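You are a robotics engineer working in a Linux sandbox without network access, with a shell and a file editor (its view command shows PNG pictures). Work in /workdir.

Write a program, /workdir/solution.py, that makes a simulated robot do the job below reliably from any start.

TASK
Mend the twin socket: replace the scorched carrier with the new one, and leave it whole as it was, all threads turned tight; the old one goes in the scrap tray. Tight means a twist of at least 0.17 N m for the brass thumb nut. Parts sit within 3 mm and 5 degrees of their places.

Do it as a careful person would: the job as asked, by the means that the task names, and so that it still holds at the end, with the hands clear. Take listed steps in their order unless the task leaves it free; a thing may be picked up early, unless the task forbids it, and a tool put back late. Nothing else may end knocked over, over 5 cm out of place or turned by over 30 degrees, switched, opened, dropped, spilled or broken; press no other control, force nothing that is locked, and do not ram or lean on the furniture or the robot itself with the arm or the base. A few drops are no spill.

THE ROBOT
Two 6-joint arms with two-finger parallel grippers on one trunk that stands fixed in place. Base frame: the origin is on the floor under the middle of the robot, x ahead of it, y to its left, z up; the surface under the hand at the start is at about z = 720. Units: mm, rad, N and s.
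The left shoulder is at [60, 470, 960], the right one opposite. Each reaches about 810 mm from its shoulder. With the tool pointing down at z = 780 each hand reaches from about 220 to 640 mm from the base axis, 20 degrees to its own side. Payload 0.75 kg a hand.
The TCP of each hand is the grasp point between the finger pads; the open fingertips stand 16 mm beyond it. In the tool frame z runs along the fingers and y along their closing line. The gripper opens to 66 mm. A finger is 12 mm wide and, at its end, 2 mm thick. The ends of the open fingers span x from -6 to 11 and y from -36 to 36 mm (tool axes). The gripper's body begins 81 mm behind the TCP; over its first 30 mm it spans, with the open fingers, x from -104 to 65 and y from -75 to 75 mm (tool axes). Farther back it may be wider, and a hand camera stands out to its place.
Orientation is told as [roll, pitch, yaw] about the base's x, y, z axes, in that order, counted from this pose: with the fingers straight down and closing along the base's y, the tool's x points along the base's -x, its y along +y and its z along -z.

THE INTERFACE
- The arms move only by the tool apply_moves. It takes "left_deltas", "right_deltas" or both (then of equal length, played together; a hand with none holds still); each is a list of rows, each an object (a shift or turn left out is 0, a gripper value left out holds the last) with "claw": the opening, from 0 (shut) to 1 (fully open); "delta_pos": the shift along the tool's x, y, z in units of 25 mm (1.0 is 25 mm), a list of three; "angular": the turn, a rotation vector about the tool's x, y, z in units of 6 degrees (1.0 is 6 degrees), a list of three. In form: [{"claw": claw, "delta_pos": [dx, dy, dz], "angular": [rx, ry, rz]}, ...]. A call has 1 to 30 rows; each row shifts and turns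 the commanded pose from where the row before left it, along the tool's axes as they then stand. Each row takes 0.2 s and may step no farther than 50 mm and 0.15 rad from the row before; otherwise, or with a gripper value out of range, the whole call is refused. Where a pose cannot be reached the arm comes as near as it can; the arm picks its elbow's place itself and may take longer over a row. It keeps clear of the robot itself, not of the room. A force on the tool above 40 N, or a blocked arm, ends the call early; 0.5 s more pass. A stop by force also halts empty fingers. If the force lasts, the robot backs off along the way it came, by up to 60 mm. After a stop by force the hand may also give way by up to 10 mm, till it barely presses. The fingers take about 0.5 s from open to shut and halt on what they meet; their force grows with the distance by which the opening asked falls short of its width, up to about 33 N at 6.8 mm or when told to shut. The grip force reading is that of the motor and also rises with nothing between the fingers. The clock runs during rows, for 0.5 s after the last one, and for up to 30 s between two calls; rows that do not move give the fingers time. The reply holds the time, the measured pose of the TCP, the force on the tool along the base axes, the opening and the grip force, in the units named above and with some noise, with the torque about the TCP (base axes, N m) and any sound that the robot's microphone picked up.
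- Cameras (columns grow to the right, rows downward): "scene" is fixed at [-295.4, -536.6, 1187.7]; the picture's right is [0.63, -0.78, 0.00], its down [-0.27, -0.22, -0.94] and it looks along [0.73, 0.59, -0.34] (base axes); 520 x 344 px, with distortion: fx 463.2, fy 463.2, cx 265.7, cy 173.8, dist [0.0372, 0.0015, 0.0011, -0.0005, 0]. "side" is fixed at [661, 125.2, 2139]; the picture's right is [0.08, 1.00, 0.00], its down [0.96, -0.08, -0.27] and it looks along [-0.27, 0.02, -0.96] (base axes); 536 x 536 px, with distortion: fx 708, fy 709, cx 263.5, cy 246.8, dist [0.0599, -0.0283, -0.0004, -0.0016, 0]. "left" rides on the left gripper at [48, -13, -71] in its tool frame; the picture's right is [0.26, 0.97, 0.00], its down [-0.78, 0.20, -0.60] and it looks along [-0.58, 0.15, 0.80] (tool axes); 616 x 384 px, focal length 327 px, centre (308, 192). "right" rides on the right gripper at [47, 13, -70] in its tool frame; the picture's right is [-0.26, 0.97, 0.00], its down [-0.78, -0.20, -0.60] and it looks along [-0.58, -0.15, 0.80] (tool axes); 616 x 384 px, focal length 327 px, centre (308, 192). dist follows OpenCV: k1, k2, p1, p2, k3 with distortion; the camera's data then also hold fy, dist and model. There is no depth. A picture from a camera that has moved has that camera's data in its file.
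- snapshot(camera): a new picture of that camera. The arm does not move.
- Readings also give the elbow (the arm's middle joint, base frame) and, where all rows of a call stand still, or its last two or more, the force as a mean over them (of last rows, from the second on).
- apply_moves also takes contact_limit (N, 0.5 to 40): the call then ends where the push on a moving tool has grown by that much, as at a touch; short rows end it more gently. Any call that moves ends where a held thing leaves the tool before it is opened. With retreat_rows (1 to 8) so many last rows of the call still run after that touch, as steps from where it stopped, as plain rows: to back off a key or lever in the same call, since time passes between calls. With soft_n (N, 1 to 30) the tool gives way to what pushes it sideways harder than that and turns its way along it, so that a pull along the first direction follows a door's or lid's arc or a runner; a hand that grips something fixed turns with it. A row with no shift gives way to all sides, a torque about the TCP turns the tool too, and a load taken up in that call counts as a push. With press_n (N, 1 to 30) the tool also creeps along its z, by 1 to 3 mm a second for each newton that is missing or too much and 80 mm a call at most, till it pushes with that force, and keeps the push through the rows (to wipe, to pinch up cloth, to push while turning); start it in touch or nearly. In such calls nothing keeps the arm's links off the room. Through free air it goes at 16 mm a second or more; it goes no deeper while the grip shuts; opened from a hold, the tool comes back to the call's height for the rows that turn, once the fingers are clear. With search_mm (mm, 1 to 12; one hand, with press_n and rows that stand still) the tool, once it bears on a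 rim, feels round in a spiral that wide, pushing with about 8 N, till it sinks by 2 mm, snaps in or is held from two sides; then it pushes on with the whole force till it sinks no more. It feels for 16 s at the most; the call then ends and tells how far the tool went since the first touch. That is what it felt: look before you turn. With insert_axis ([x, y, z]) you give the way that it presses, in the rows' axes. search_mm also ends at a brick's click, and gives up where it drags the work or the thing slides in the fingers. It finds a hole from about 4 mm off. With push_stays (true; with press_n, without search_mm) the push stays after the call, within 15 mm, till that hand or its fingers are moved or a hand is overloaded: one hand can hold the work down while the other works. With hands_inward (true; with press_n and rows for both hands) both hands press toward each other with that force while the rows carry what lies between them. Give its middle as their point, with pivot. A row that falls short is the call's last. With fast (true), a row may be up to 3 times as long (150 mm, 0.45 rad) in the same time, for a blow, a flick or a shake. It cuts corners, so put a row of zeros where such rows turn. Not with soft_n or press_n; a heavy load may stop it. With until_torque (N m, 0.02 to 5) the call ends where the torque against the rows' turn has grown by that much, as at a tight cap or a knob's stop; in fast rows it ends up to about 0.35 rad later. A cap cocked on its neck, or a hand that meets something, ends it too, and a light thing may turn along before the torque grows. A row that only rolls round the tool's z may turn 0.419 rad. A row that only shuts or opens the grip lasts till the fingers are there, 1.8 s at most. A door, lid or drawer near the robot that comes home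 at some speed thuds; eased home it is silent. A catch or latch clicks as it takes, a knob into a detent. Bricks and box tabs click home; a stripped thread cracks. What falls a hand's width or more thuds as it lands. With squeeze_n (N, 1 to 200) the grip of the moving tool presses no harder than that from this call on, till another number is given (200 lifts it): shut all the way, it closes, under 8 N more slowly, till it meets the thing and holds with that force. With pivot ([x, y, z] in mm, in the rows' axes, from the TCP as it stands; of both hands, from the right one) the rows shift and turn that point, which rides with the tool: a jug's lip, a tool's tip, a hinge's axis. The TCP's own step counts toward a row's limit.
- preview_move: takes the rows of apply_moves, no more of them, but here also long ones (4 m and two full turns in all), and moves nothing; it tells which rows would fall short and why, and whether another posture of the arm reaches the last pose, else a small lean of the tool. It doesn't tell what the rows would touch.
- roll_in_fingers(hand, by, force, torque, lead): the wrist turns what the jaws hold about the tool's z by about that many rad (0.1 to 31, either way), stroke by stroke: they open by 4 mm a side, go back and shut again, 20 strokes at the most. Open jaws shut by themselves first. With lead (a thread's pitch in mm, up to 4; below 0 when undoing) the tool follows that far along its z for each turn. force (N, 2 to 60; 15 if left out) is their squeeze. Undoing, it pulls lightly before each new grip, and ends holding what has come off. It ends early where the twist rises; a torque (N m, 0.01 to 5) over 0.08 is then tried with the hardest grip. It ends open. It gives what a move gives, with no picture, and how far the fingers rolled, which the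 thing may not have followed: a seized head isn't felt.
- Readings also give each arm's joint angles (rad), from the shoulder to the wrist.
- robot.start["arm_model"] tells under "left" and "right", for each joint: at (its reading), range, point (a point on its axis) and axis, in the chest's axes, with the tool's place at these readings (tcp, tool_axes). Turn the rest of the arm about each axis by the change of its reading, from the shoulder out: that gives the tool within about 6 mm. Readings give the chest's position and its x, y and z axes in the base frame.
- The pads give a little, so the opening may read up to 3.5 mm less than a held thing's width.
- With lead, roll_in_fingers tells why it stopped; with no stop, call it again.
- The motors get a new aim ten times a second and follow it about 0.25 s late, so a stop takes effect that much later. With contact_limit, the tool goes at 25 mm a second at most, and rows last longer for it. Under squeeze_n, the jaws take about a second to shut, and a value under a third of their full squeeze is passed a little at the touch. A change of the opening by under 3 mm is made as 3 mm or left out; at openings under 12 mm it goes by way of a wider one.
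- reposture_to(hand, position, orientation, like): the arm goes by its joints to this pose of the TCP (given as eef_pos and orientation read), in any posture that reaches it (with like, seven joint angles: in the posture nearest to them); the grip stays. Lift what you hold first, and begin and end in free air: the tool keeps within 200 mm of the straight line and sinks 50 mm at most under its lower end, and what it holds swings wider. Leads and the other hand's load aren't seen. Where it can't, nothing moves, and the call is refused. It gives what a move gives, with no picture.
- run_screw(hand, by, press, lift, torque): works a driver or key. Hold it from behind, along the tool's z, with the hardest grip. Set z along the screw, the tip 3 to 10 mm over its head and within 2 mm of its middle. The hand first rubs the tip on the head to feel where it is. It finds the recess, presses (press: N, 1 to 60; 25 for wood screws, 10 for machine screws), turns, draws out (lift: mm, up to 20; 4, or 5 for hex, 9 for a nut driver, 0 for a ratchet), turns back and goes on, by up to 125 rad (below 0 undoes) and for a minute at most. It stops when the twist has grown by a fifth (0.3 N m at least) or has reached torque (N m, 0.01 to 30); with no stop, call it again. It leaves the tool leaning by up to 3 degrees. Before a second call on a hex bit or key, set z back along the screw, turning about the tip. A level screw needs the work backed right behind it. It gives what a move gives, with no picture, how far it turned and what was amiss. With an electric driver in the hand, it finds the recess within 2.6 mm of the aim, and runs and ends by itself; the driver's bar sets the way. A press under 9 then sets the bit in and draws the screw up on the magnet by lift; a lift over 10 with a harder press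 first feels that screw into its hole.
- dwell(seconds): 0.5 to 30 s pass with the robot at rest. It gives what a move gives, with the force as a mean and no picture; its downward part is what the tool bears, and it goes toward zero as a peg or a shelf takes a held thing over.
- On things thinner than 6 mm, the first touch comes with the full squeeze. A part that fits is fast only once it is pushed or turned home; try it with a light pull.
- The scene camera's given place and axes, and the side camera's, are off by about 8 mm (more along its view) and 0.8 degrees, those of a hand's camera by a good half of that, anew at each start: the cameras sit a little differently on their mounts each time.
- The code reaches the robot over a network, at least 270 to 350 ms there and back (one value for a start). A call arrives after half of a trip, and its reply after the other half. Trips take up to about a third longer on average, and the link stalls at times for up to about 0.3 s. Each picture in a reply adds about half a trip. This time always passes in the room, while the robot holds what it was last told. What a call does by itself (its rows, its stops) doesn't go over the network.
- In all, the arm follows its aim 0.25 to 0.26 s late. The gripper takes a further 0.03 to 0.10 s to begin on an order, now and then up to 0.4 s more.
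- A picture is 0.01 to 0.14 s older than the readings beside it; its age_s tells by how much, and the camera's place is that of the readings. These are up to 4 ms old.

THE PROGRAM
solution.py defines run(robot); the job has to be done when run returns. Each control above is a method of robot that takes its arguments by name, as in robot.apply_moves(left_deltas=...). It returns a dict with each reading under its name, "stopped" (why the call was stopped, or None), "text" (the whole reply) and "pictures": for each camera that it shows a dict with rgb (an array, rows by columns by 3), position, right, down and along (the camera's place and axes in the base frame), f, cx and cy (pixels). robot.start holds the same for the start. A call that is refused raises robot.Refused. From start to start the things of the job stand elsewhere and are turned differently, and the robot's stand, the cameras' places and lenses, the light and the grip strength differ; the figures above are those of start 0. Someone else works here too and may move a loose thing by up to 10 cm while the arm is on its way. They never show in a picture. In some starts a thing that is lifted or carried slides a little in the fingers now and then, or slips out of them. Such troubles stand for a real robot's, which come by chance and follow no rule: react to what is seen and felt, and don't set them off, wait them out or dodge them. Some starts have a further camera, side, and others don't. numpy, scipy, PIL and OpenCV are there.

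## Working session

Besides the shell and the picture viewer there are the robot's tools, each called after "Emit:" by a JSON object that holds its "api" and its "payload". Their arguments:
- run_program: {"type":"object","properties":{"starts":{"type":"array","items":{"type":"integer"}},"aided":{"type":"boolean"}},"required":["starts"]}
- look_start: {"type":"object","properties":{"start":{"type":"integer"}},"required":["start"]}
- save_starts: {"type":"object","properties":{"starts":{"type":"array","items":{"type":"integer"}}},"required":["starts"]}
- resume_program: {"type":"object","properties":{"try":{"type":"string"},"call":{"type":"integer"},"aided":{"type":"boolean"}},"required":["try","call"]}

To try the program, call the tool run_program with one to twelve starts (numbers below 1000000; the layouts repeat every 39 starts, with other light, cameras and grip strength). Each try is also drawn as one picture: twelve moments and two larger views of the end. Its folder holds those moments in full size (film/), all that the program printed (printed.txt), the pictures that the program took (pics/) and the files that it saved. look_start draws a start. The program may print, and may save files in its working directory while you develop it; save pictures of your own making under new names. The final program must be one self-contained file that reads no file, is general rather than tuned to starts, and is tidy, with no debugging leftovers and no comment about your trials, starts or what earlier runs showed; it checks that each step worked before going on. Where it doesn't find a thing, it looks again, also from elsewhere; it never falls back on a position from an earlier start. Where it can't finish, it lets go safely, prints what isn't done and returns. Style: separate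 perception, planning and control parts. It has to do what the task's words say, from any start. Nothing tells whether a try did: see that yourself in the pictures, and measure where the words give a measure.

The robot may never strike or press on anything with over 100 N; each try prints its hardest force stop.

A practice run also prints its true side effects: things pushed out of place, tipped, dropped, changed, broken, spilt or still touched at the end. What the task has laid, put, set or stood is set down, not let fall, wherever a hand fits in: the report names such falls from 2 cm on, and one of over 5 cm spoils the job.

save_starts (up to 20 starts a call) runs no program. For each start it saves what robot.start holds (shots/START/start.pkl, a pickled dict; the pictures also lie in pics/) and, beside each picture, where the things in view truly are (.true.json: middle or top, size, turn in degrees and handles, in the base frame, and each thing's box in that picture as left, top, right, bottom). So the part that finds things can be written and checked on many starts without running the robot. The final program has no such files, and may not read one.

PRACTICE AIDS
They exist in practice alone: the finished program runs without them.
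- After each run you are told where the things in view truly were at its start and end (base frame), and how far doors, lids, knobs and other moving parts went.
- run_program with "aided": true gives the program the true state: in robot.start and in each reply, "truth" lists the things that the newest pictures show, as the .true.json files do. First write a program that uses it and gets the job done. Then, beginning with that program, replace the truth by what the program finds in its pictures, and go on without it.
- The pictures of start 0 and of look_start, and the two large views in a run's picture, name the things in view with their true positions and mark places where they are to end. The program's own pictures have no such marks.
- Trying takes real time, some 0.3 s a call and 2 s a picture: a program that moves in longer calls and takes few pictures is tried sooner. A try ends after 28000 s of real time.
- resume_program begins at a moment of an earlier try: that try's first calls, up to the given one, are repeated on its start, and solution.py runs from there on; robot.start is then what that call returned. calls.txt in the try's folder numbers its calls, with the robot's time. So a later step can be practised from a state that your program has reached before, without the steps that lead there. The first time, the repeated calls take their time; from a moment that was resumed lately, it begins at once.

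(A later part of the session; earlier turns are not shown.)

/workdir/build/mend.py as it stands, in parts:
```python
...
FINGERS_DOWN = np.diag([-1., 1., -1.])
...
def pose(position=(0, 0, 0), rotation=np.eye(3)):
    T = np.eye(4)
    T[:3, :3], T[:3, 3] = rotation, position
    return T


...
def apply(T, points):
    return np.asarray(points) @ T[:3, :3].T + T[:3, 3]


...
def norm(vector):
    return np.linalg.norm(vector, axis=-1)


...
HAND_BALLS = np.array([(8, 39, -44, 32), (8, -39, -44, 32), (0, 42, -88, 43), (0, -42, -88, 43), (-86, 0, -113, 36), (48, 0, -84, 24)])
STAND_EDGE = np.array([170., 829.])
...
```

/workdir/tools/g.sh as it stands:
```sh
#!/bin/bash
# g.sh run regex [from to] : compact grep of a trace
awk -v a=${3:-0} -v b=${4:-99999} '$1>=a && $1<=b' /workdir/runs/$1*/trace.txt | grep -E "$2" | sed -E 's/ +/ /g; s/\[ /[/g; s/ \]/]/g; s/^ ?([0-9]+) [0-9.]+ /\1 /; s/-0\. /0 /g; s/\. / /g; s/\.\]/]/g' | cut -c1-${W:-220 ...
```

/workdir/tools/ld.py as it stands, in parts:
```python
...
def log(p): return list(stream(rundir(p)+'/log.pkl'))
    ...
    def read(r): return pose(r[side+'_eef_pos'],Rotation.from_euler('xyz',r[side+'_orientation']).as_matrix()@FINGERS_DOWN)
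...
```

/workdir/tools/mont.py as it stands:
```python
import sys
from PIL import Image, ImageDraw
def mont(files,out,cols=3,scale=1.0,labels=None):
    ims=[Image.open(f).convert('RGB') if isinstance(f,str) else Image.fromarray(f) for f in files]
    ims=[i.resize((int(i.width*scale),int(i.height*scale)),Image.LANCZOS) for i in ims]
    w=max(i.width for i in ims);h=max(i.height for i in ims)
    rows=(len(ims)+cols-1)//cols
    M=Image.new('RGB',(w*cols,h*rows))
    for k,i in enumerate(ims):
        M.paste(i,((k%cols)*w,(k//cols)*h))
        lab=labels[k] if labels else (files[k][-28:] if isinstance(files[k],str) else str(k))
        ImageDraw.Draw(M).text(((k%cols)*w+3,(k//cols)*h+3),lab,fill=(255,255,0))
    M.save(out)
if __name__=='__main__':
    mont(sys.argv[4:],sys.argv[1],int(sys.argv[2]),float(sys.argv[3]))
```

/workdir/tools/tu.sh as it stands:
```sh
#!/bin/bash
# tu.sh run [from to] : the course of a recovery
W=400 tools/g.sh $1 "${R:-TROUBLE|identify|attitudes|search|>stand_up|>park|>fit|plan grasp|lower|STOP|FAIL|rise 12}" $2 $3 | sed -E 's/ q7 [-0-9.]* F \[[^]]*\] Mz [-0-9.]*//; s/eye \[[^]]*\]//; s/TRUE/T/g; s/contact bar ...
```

View /tmp/m.png

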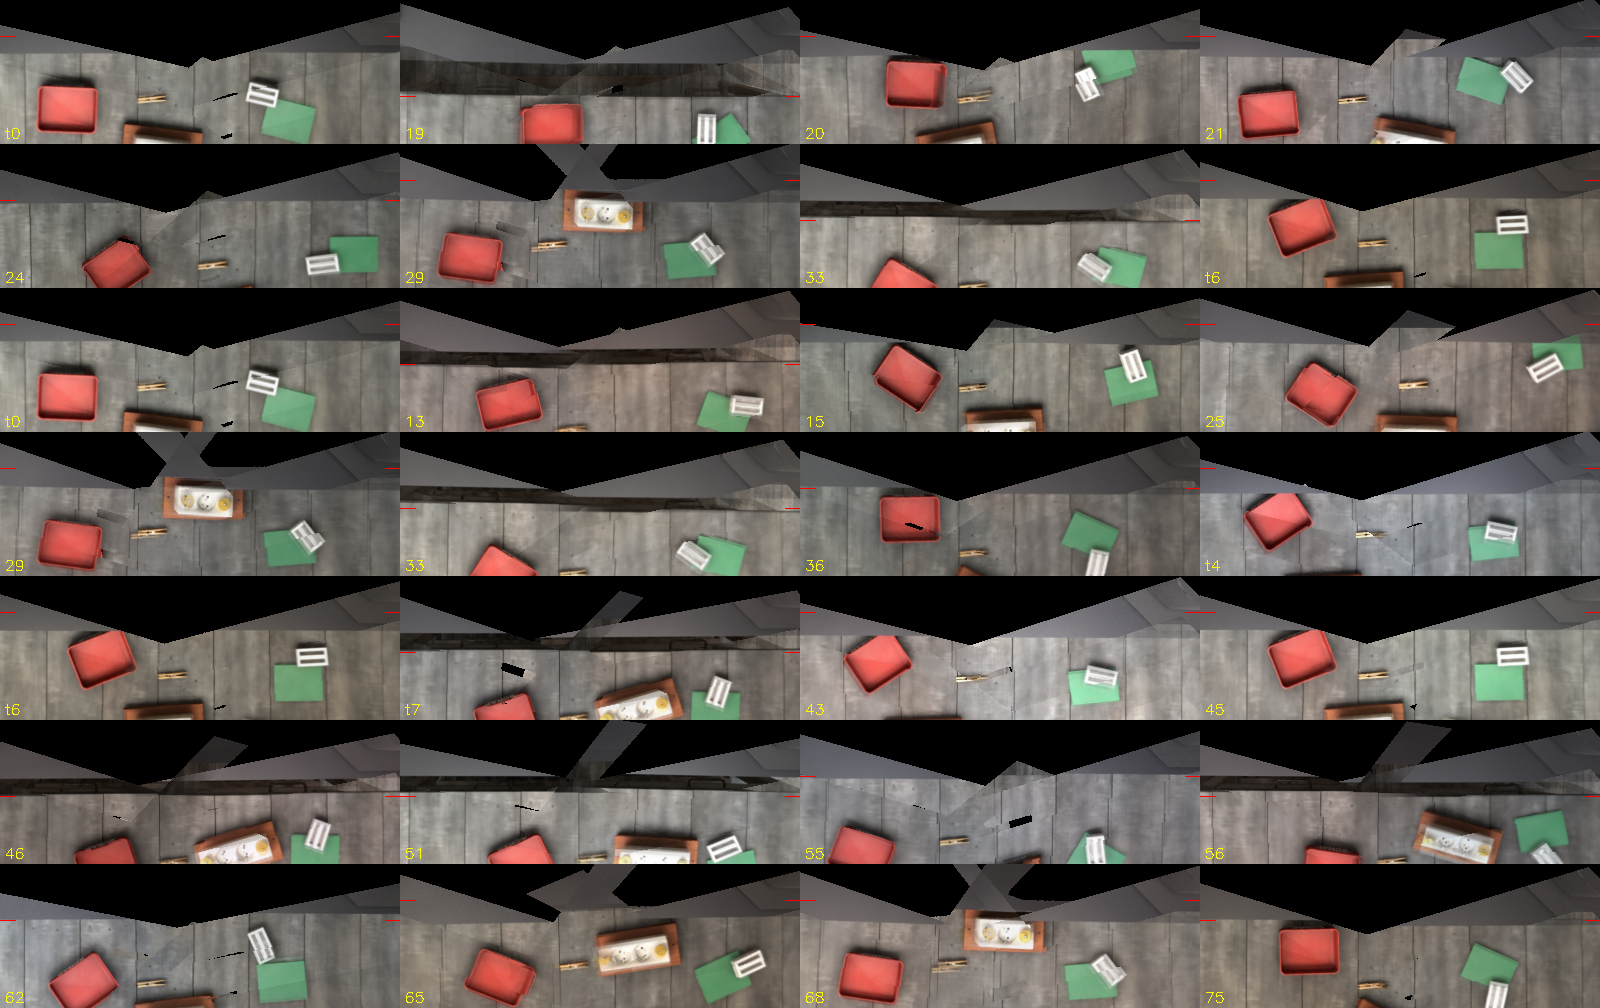

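```bash
cd /workdir; cat > tools/mv.py <<'E'
"""mv.py run name... : when the named things truly moved"""
exec(open('tools/ld.py').read())
last={}
for n,c,k,r in log(sys.argv[1]):
    for t in r.get('truth',[]):
        if any(x in t['name'] for x in sys.argv[2:]) and 'centre' in t:
            p=np.r_[t['centre'],t['yaw']];q=last.get(t['name'])
            if q is None or norm((p-q)[:3])>4 or abs((p-q)[3])>4: print(n,c[:5],t['name'],p.astype(int),'tilt',int(t['tilt']));last[t['name']]=p
E
python3 tools/mv.py 032_start51 block peg 'scrap tray'; R='TROUBLE|>park|>fetch|>scrap|plan park|lower|FAIL|search|STEP|>look_past|travel' W=165 tools/tu.sh 032_start51 415 530 | sed 's/posture[^]]*\]//' | head -50
```

```text
1 repos socket block [403 238 757 -93] tilt 0
1 repos clothes peg [410  80 725 -85] tilt 0
1 repos scrap tray [416 -98 734 -65] tilt 0
138 apply socket block [404 234 757 -93] tilt 0
170 apply socket block [408 233 757 -94] tilt 0
400 apply socket block [ 424  111  757 -103] tilt 0
400 apply clothes peg [ 380  -18  725 -128] tilt 0
400 apply scrap tray [ 415 -105  734  -65] tilt 0
486 apply socket block [ 432  111  757 -101] tilt 0
618 apply socket block [ 435  108  757 -100] tilt 0
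673 apply socket block [438 105 757 -99] tilt 0
791 apply socket block [434 108 757 -97] tilt 0
792 apply socket block [436 112 757 -98] tilt 0
799 apply socket block [432 110 757 -97] tilt 0
850 apply socket block [435 107 757 -99] tilt 0
417 lower 8 left 3 -3.3 -2.3 l at [418.5 -93.7 741.1] w 41.5 T [417, -107, 733] y145 t0 err [6.5 9.8 -2.6] -0.3
422 === STEP 10 call 422 real 774 cpu 26
422 >fetch cover socket ([0 0 20])
424 travel 2 h 808 left -0.5 0 1.9  l at [530.9 169.7 809.5] w 56.4
437 lower 4 left 2.2 -0.4 3.3 l at [533 169.4 759.7] w 65.6 
445 travel 2 h 844 left 1.5 -1.5 1.5  l at [399.6 243.3 842.8] w 57.5
445 >look_past left socket [0 0 20]
447 travel 2 h 844 left -1.6 1 -2.5  l at [317.9 246.6 843.8] w 57.5
448 track socket FAIL 0.28/66 d [0 0 0 0 0 0]  T [424, 111, 757] y-103 t0 err [-22.8 127.2 0] 9.1
449 travel 1 h 844 left -1.3 -1 0.1  l at [365.3 264.5 929.9] w 57.5
450 search socket ok local [417.2 104 720.1] T [424, 111, 757] y-103 t0 err [-6.8 -7 0.1] -0.3
450 !!! TROUBLE the socket was not where it had been
450 >fetch cover socket ([0 0 20])
453 travel 3 h 865 left -0.4 0.4 0.5  l at [418.6 107 844.2] w 57.5
453 >look_past left socket [0 0 20]
454 travel 1 h 844 left 0 -1.2 -4.3  l at [335.5 128.2 846] w 57.5
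478 lower 3 left 1.5 -0.2 -0.2 l at [421.5 113.8 775.6] w 57.5 T [424, 110, 761] y-103 t1 err [-3.5 0.3 -1.1] -0.5
482 === STEP 11 call 482 real 886 cpu 30
482 >fetch nut socket [.]
485 travel 3 h 837 left 0.2 0.3 -9.9  l at [445 70.1 794.1] w 66.0
487 track nut FAIL 0.00/0 d [0 0 0 0 0 0]  T [439, -7, 726] y-125 t0 err [6.2 77.3 0] -36.6
490 travel 3 h 837 left -2.7 0.6 -1.4  l at [409.7 109.4 931.4] w 36.0
491 search nut ok local [362.1 11.4 720.1] T [373, 8, 726] y-125 t0 err [-10.9 3.4 0.1] 4.9
492 travel 1 h 837 left -1.1 0.1 -1.3  l at [281.1 422.8 1001.3] w 36.0
496 travel 4 h 837 left 0.5 0.5 -0.6  r at [344.1 -19.4 785.7] w 66.0
497 !!! TROUBLE the nut was not where it had been
497 >fetch nut socket [.]
499 travel 2 h 837 left 1.5 1.8 0.3  r at [278.5 -425 999.7] w 66.0
503 travel 4 h 837 left 1.4 -0.7 4.3  l at [368.1 10.4 780.5] w 36.0
517 lower 1 left 1.4 -1.7 10.8 l at [370.2 8.2 752.5] w 35.7 
518 !!! TROUBLE the fingers did not get round the nut
518 >fetch nut socket [.]
522 travel 4 h 837 left 0.5 -0.2 -0.2  l at [368.3 10.1 785.1] w 36.0
```

```bash
cd /workdir; W=150 tools/g.sh 032_start51 'travel|rise|>|look|plan' 376 402 | sed -E 's/posture[^]]*\]//; s/q7.*F/F/' | head -40; python3 - <<'E'
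exec(open('tools/ld.py').read())
for n,c,k,r in log('032_start51'):
    if 380<=n<=401 and 'time_s' in r:
        print(n,c[:5],r['time_s'],np.array(r['left_eef_pos']),np.array(r['left_ft_force']),np.array(r['right_eef_pos']),np.array(r['right_ft_force']),[ (t['name'][:6],np.array(t['centre'][:2],int)) for t in r.get('truth',[]) if 'centre' in t and t['name'] in('socket block','clothes peg')])
E
```

```text
378 rise 24 l at [393.1 237.5 799.1] F [-1.5 0.6 -6.9] Mz -0.05 w 13.9 
379 look 53 l at [393.1 237.5 799.1] F [-1.5 0.6 -6.9] Mz -0.05 w 13.9
379 >scrap
379 >fetch scorched carrier scrap tray [.]
379 >stand_up scorched carrier
379 plan grasp (7.35,left,[-5.5 0 19.4]) lean 30
379 plan grasp (0.16,left,[-1.5 0 20.6]) lean 8
379 >reach_for left scorched carrier [-5.5 0 19.4]
380 rise 38 l at [393.4 237.4 837.7] F [-1.1 1.4 -6.6] Mz -0.01 w 13.9 
383 travel 4 h 837 left [0.5 -0.4 0.1]  l at [389.6 529.7 787.3] F [1 0.6 4.2] Mz -0.08 w 13.9
385 look 54 l at [389.8 529.7 786.8] F [2 1.5 3.4] Mz -0.03 w 66.0
390 look 55 l at [391.8 528.7 757.7] F [6.2 1.7 -1.8] Mz -0.04 w 66.0
395 >lift left scorched carrier
397 rise 12 l at [390.1 528.7 751.1] F [6.7 1.9 -9.2] Mz 0.03 w 41.5 TRUE [388, 525, 740] y25 t0 err [-3.2 1.3 0.3] 0.0
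398 look 56 l at [390.1 528.7 751.1] F [6.7 1.9 -9.2] Mz 0.03 w 41.5
399 rise 77 l at [390.7 531.3 826.9] F [-0.9 -0.9 -8.3] Mz 0.04 w 41.5 TRUE [389, 528, 816] y25 t1 err [-3.6 0.9 0.1] -0.2
380 apply 683.8 [397.9 235.8 839.2] [-1.1  1.4 -6.6] [ 276.9 -424.7 1006.2] [ 0.   0.3 -0.6] [('socket', array([405, 235])), ('clothe', array([410,  80]))]
381 apply 690.1 [394.8 527.8 837.9] [-12.2  -3.5   1.9] [ 277.  -424.7 1006.2] [ 0.1  0.5 -0.3] [('socket', array([405, 235]))]
382 repos 691.1 [395.1 527.9 838. ] [ 5.1  1.4 -1. ] [ 276.9 -424.7 1006.2] [-1.1  0.7 -0.6] [('socket', array([405, 235]))]
383 apply 693.4 [394.1 528.1 788.8] [1.  0.6 4.2] [ 276.9 -424.7 1006.2] [-0.3  0.1 -0.5] [('socket', array([405, 235]))]
384 apply 694.6 [394.3 528.1 788.3] [2.  1.5 3.4] [ 276.9 -424.7 1006.2] [-0.6 -0.2  0.9] [('socket', array([405, 235]))]
386 apply 697.3 [398.6 525.1 758.6] [-8.2 -1.1  4.4] [ 276.9 -424.7 1006.2] [-0.3  0.3 -0.4] [('socket', array([405, 235]))]
387 apply 698.9 [395.4 524.1 757.8] [-2.3 -1.1 -0.8] [ 276.9 -424.7 1006.2] [ 0.1 -0.3 -1.2] [('socket', array([405, 235]))]
388 repos 699.9 [395.6 524.2 757.9] [ 3.  0. -2.] [ 276.9 -424.7 1006.2] [0.4 0.9 0.3] [('socket', array([405, 235]))]
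389 apply 701.6 [398.4 524.2 758.4] [ 6.2  1.7 -1.8] [ 276.9 -424.7 1006.2] [ 0.1  0.4 -0.3] [('socket', array([405, 235]))]
391 apply 703.9 [395.1 524.8 758.1] [-4.4 -0.6 -0.7] [ 277.  -424.7 1006.2] [0.1 0.6 1. ] [('socket', array([405, 235]))]
392 apply 705.9 [395.7 524.7 750. ] [3.7 0.9 4. ] [ 276.9 -424.7 1006.2] [ 0.6 -0.2 -0.2] [('socket', array([405, 235]))]
393 apply 708.0 [397.8 524.6 740.5] [-5.  -1.   4.7] [ 276.9 -424.7 1006.2] [-0.5 -0.1 -0.1] [('socket', array([405, 235]))]
394 apply 709.2 [396.2 524.4 740.1] [ 7.1  0.7 -1.6] [ 276.9 -424.7 1006.2] [0.4 0.6 0.3] [('socket', array([405, 235]))]
395 repos 710.2 [396.1 524.4 740. ] [ 5.7  1.9 -2.2] [ 276.9 -424.7 1006.2] [-0.6  0.7 -0.3] [('socket', array([405, 235]))]
396 apply 712.2 [396.3 524.6 739.9] [ 5.1  1.4 -0.5] [ 276.9 -424.7 1006.2] [0.1 0.1 0.1] [('socket', array([405, 235]))]
397 apply 714.5 [395.5 524.7 751.7] [ 6.7  1.9 -9.2] [ 276.9 -424.7 1006.2] [-0.6  0.2 -1. ] [('socket', array([405, 235]))]
399 apply 717.2 [396.1 527.3 827.5] [-0.9 -0.9 -8.3] [ 276.9 -424.7 1006.2] [-0.5 -0.2 -1.7] [('socket', array([405, 235]))]
400 apply 724.2 [416.9 160.8 828.1] [-9.5 12.4  4.7] [ 276.9 -424.7 1006.2] [-0.4 -0.8 -0.8] [('socket', array([424, 111])), ('clothe', array([380, -18]))]
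401 apply 729.2 [426.  -91.5 824.3] [-13.1  22.4   0.8] [ 276.9 -424.7 1006.2] [-0.2 -0.2  0.9] [('socket', array([424, 111])), ('clothe', array([380, -18]))]
```

```bash
cd /workdir; python3 - <<'E'
exec(open('tools/ld.py').read())
for n,c,k,r in log('032_start51'):
    if 399<=n<=401: print(n,[ (np.array(t['centre'],int),t['tilt']) for t in r.get('truth',[]) if 'centre' in t and 'scorched' in t['name']],r['left_orientation'])
E
python3 tools/mv.py 032_start68 block; W=170 tools/g.sh 032_start68 'travel|rise|>|STOP|plan|settle|dip|stir' 575 612 | sed -E 's/q7.*F/F/' | head -40;  W=170 tools/g.sh 032_start68 'travel|rise|>|STOP|plan' 30 66 | sed -E 's/q7.*F/F/' | head -30; W=170 tools/g.sh 032_start68 '>|plan' 955 966
```

```text
399 [(array([389, 528, 816]), 1)] [-0.011, 0.539, 0.485]
400 [(array([417, 156, 816]), 31)] [0.12, -0.066, -2.006]
401 [(array([ 426, -101,  814]), 8)] [0.035, 0.515, 2.609]
1 repos socket block [223 104 757 -91] tilt 0
42 apply socket block [263 118 757 -87] tilt 0
62 apply socket block [267 119 757 -89] tilt 0
125 apply socket block [268 114 757 -89] tilt 0
212 apply socket block [270 110 757 -88] tilt 0
851 apply socket block [265 111 757 -88] tilt 0
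575 travel 1 h 787 left [1 -0.5 -0.2] posture [312 1.3 -0.2] r at [279 -422.3 1000.2] F [1.2 2.7 -8.4] Mz -0.02 w 56.6
577 travel 2 h 799 left [-1.1 -1.4 -0.9] posture [251.7 0.7 0.5] l at [290.9 434.4 812.5] F [2.2 -0.8 5.4] Mz -0.14 w 14.0
581 settle 1 left [-1 -0.3 -0.9 2.3 6.3 -0.7]
584 settle 2 left [-0.6 0 0 5 17.4 -1.7]
595 settle 7 left [-1.2 0.3 -0.1 -5.2 -4.1 -0.9]
595 >lift left cover
597 rise 12 l at [291.2 432.8 767.4] F [-1.4 -0.8 -9.6] Mz 0.08 w 57.3 TRUE [290, 420, 751] y-148 t0 err [-1.7 11.2 -0.4] -0.7
598 >insert left socket ([0 0 20])
599 rise 78 l at [290.2 433.9 845] F [-0.7 -1.3 -9.8] Mz 0.04 w 57.3 TRUE [288, 420, 829] y-149 t1 err [-0.8 12.4 -0.5] -0.2
600 travel 2 h 846 left [-0.8 -1.4 2] posture [405.2 0.8 2.5] l at [270.3 121.5 843.7] F [-6.2 9.9 -0.2] Mz 0.04 w 57.3
600 >look_past left socket [0 0 20]
602 travel 2 h 845 left [-16.6 0 -4.4] posture [374.9 0.8 2.8] l at [201.2 117.1 847.3] F [19.4 -14 -4.3] Mz -0.21 w 57.3
604 >aim left socket [0 0 20]
604 >pass_rim left [269.3 120 830.4]
605 STOP stopped in row 3 (left hand): the force on the tool passed its limit at 40 N (the readings are from after the stop) (hand on the robot's body); the commanded pos
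606 >recover
606 >fit cover socket ([0 0 20])
606 >fetch cover socket ([0 0 20])
606 >stand_up cover
606 >insert left socket ([0 0 20])
607 travel 1 h 846 left [-0.4 -0.2 0.2] posture [401.3 0.8 2.6] l at [269.7 120.2 845.2] F [-6.5 9.2 0.2] Mz -0.03 w 58.1
607 >look_past left socket [0 0 20]
608 travel 1 h 845 left [-18.7 -2 -2.6] posture [370.2 0.7 2.8] l at [203 119 845.2] F [23.9 -14.6 -9.9] Mz 0.18 w 58.1
610 >aim left socket [0 0 20]
610 >pass_rim left [269.5 118 832.1]
612 STOP stopped (left hand): the arm was blocked (hand on the robot's body); the commanded pose is now the measured one
30 >slide_near
30 plan socket_shift [47 17.1 0] 
30 >slide cover [268.1 124 720.1]
30 plan grasp (1075.20,left,[1.9 0 38.3]) lean 10
30 >slide thumb nut [268.1 124 720.1]
30 plan grasp (0.40,left,[0 0 21]) lean 0
30 >reach_for left thumb nut [0 0 21]
31 travel 1 h 837 left [-0.8 1.6 0.2] posture [463.4 1 -1.9] l at [219.3 45.4 844] F [-2.8 9.4 1.8] Mz 0.01 w 65.9
45 rise 22 l at [263.2 60.1 825] F [0.3 -0.7 -6.6] Mz 0.00 w 35.9 
46 >slide thumb nut [271.2 124.1 720]
46 plan grasp (0.01,left,[0 0 21]) lean 0
46 >reach_for left thumb nut [0 0 21]
47 rise 12 l at [264.1 59.9 838.3] F [-1.3 1 -7] Mz -0.01 w 35.9 
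48 travel 2 h 837 left [0.4 -0.9 0.2] posture [364.1 0.9 0.2] l at [261.1 181.7 844.1] F [7 -10.1 -4.2] Mz 0.05 w 35.9
65 rise 22 l at [268.9 180.7 822.6] F [1.2 -0.3 -8.1] Mz -0.05 w 35.9 
66 plan socket_shift [0 0 0] 
66 >unscrew thumb nut
66 >nut_arm thumb nut
66 >straddle left thumb nut -2.36
66 >reach_for left thumb nut [0 0 20.8]
956 >nut_height left thumb nut
958 >slide_back
958 >slide cover [219 108 720.1]
958 plan grasp (1116.62,left,[0 0 37.2]) lean 0
958 >slide cover [233 110.7 720.1]
958 plan grasp (1053.81,left,[0 0 37.2]) lean 0
958 >slide cover [246.9 113.4 720.1]
958 plan grasp (1015.01,left,[0 0 37.2]) lean 0
958 >finish
958 >clear_hand left
958 >recover
958 >withdraw left
960 >clear_hand right
960 >recover
960 >withdraw right
```

```bash
cd /workdir; python3 - <<'E'
exec(open('tools/ld.py').read())
for n,c,k,r in log('032_start68'):
    if 599<=n<=640 and 'time_s' in r:
        T=pose(r['left_eef_pos'],Rotation.from_euler('xyz',r['left_orientation']).as_matrix()@FINGERS_DOWN)
        balls=apply(T,HAND_BALLS[:,:3]);room=(norm(np.maximum(balls[...,::2]-STAND_EDGE,0))-HAND_BALLS[:,3])
        print(n,c[:5],len(k.get('left_deltas',[])),T[:3,3],np.round(r['left_orientation'],2).tolist(),np.array(r['left_ft_force']),room,(r['stopped'] or '')[:40],[l[:150] for l in r['text'].split('\n') if 'short' in l or 'clear' in l][:1])
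E
```

```text
599 apply 7 [291.4 423.1 845.4] [0.01, 0.11, 0.49] [-0.7 -1.3 -9.8] [ 85.8 118.2 109.1 139.6 204.  113.3]  []
600 apply 21 [271.5 110.7 844.1] [-0.02, 0.11, 1.55] [-6.2  9.9 -0.2] [ 53.2 120.1  74.  132.5 119.3 119.5]  []
601 repos 0 [271.6 110.8 844.3] [-0.02, 0.11, 1.55] [ 1.2 -3.2 -1.3] [ 53.4 120.2  74.2 132.7 119.8 119.6]  []
602 apply 6 [202.4 106.3 847.7] [-0.05, 0.12, 1.54] [ 19.4 -14.   -4.3] [29.2 63.  60.7 85.8 88.  87. ]  []
604 apply 9 [202.7 106.5 847.8] [-0.05, 0.12, 1.54] [ 7.4 -2.8 -1.9] [29.4 63.3 60.9 86.1 88.  87.3]  ["left hand out of reach, approached as far as the arm can: row 1 (row 1: the arm would meet the robot's body; short by 13.0 mm and 0.017 rad)"]
605 apply 10 [200.1 107.1 852.2] [-0.09, 0.13, 1.55] [-3.1  8.2  1.7] [32.  64.3 63.2 87.7 89.6 90.3] stopped in row 3 (left hand): the force  []
606 repos 0 [200.3 107.1 851.6] [-0.09, 0.13, 1.55] [ 3.1 -5.9  0.1] [31.4 64.  62.6 87.3 89.3 89.7]  []
607 apply 6 [269.5 108.8 842.9] [-0.04, 0.12, 1.55] [-6.5  9.2  0.2] [ 49.7 117.2  70.2 129.1 114.7 116.3]  []
608 apply 6 [202.8 107.6 842.9] [-0.07, 0.13, 1.57] [ 23.9 -14.6  -9.9] [23.7 59.9 55.1 81.5 81.6 82.5]  []
610 apply 9 [202.6 107.7 843.1] [-0.07, 0.13, 1.57] [ 22.1 -13.1  -7.3] [23.9 59.9 55.3 81.5 81.7 82.7]  ["left hand out of reach, approached as far as the arm can: row 1 (row 1: the arm would meet the robot's body; short by 25.0 mm and 0.035 rad)"]
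611 apply 10 [201.5 108.  844.1] [-0.09, 0.14, 1.58] [ 30.9 -18.1 -11.5] [24.1 59.6 55.  81.1 79.9 83.6]  ["left hand out of reach, approached as far as the arm can: row 1 (row 1: the arm would meet the robot's body; short by 23.0 mm and 0.035 rad)"]
612 repos 0 [203.3 108.3 845.1] [-0.09, 0.15, 1.58] [0.1 4.2 1.9] [25.1 61.6 56.  82.8 80.7 85.1] stopped (left hand): the arm was blocked []
613 apply 4 [210.3 109.2 841.8] [-0.08, 0.14, 1.59] [-0.9  2.8 -1.3] [22.2 64.8 53.3 84.3 80.5 83.8]  []
614 apply 4 [217.6 110.4 839.5] [-0.07, 0.12, 1.59] [-2.2  5.7 -2.6] [20.5 69.4 51.6 87.3 81.8 84.1]  []
615 apply 4 [226.5 109.1 838.2] [-0.06, 0.12, 1.59] [ 3.2 -3.6  0.8] [21.3 76.4 51.1 92.6 84.7 86.9]  []
616 apply 4 [235.7 109.  835.7] [-0.05, 0.1, 1.6] [-0.4  2.4 -0.8] [22.9 83.4 50.7 97.8 87.9 89.6]  []
617 repos 0 [235.7 108.9 835.7] [-0.05, 0.1, 1.6] [ 1.7 -2.2 -2.2] [22.9 83.4 50.7 97.8 87.9 89.6]  []
618 apply 4 [246.3 107.3 836.1] [-0.04, 0.1, 1.6] [ 2.9 -4.1 -1.2] [ 29.2  93.3  54.5 106.3  94.1  96.6]  []
619 apply 5 [244.7 110.7 823.9] [-0.04, 0.07, 1.6] [0.1 2.  3.1] [19.1 87.4 43.2 98.  85.7 85.8]  []
620 apply 6 [270.1 106.6 801.8] [-0.02, 0.08, 1.61] [-4.4  6.8  3.2] [ 30.5 107.4  38.7 109.7  86.9  92.4]  []
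621 repos 0 [270.1 106.6 801.8] [-0.02, 0.08, 1.61] [ 2.7 -4.4 -0.8] [ 30.5 107.4  38.7 109.7  86.9  92.4]  []
622 apply 4 [269.6 106.5 801.9] [-0.02, 0.08, 1.61] [ 1.2  0.6 -1.7] [ 30.  106.9  38.4 109.3  86.6  92. ]  []
623 apply 4 [269.4 106.5 800.9] [-0.02, 0.07, 1.61] [ 0.4  0.3 -2.6] [ 29.6 106.6  37.6 108.7  85.9  91.3]  []
624 apply 4 [269.5 106.4 801.4] [-0.02, 0.07, 1.61] [-0.1  0.  -2.9] [ 29.8 106.8  38.  109.   86.5  91.6]  []
625 apply 4 [269.6 106.2 801.7] [-0.02, 0.07, 1.61] [ 2.7 -4.9 -2.1] [ 30.1 107.   38.5 109.4  87.   91.9]  []
626 repos 0 [269.6 106.2 801.7] [-0.02, 0.07, 1.61] [ 3.4 -3.7 -1. ] [ 30.  106.9  38.3 109.3  86.8  91.8]  []
627 apply 4 [270.8 103.5 803.4] [-0.02, 0.08, 1.61] [ 3.4 -7.1  0. ] [ 31.5 108.2  40.1 110.9  88.2  93.7]  []
628 apply 5 [270.8 103.5 803. ] [-0.02, 0.08, 1.61] [-2.1  5.3 16.9] [ 31.4 108.2  39.9 110.8  88.2  93.5]  []
629 apply 21 [268.2 107.4 797.8] [-0.02, 0.06, 1.6] [ 1.4 -3.4  2.5] [ 27.8 105.1  34.7 106.6  84.2  88.5]  []
630 apply 2 [268.8 107.3 786.4] [-0.02, 0.08, 1.61] [ 1.6 -2.6  4.2] [ 27.  104.9  27.2 103.   76.6  84. ]  []
631 repos 0 [268.9 107.2 786.3] [-0.02, 0.08, 1.61] [ 4.  -5.7 -1.1] [ 27.1 105.   27.1 103.   76.5  84. ]  []
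632 apply 4 [269.6 105.4 787.7] [-0.02, 0.08, 1.61] [-2.4  4.4 -1.2] [ 27.8 105.7  28.4 104.   77.5  85.3]  []
633 apply 4 [269.7 105.3 787.9] [-0.02, 0.08, 1.61] [ 1.1 -1.4 -1.9] [ 27.8 105.8  28.7 104.2  77.9  85.4]  []
634 apply 5 [268.6 107.1 780.8] [-0.02, 0.07, 1.6] [2.6 0.  5.5] [ 26.8 104.7  23.7 101.2  74.1  81.4]  []
635 apply 5 [268.6 106.4 780. ] [-0.02, 0.07, 1.6] [-1.9  3.9 11.7] [ 26.8 104.7  23.3 101.   73.8  81. ]  []
636 apply 21 [269.3 106.2 779.3] [-0.02, 0.07, 1.6] [-2.3  5.5 10.8] [ 27.7 105.6  23.8 101.7  73.9  81.9]  []
637 apply 21 [268.9 105.5 778.3] [-0.02, 0.08, 1.6] [ 1.1 -0.9  7.4] [ 27.1 105.   22.5 100.7  72.5  81. ]  []
638 repos 0 [268.9 105.6 778.3] [-0.02, 0.08, 1.61] [ 1.7 -2.5 -0.6] [ 27.1 105.   22.5 100.7  72.3  81. ]  []
639 apply 1 [268.8 105.6 778.3] [-0.02, 0.08, 1.61] [ 1.3 -1.4 -1.4] [ 27.  104.9  22.4 100.6  72.2  80.9]  []
640 apply 10 [268.5 105.4 814.2] [-0.02, 0.08, 1.6] [-0.4  0.6 -8.4] [ 33.3 108.   47.1 113.7  94.2  97.8]  []
```

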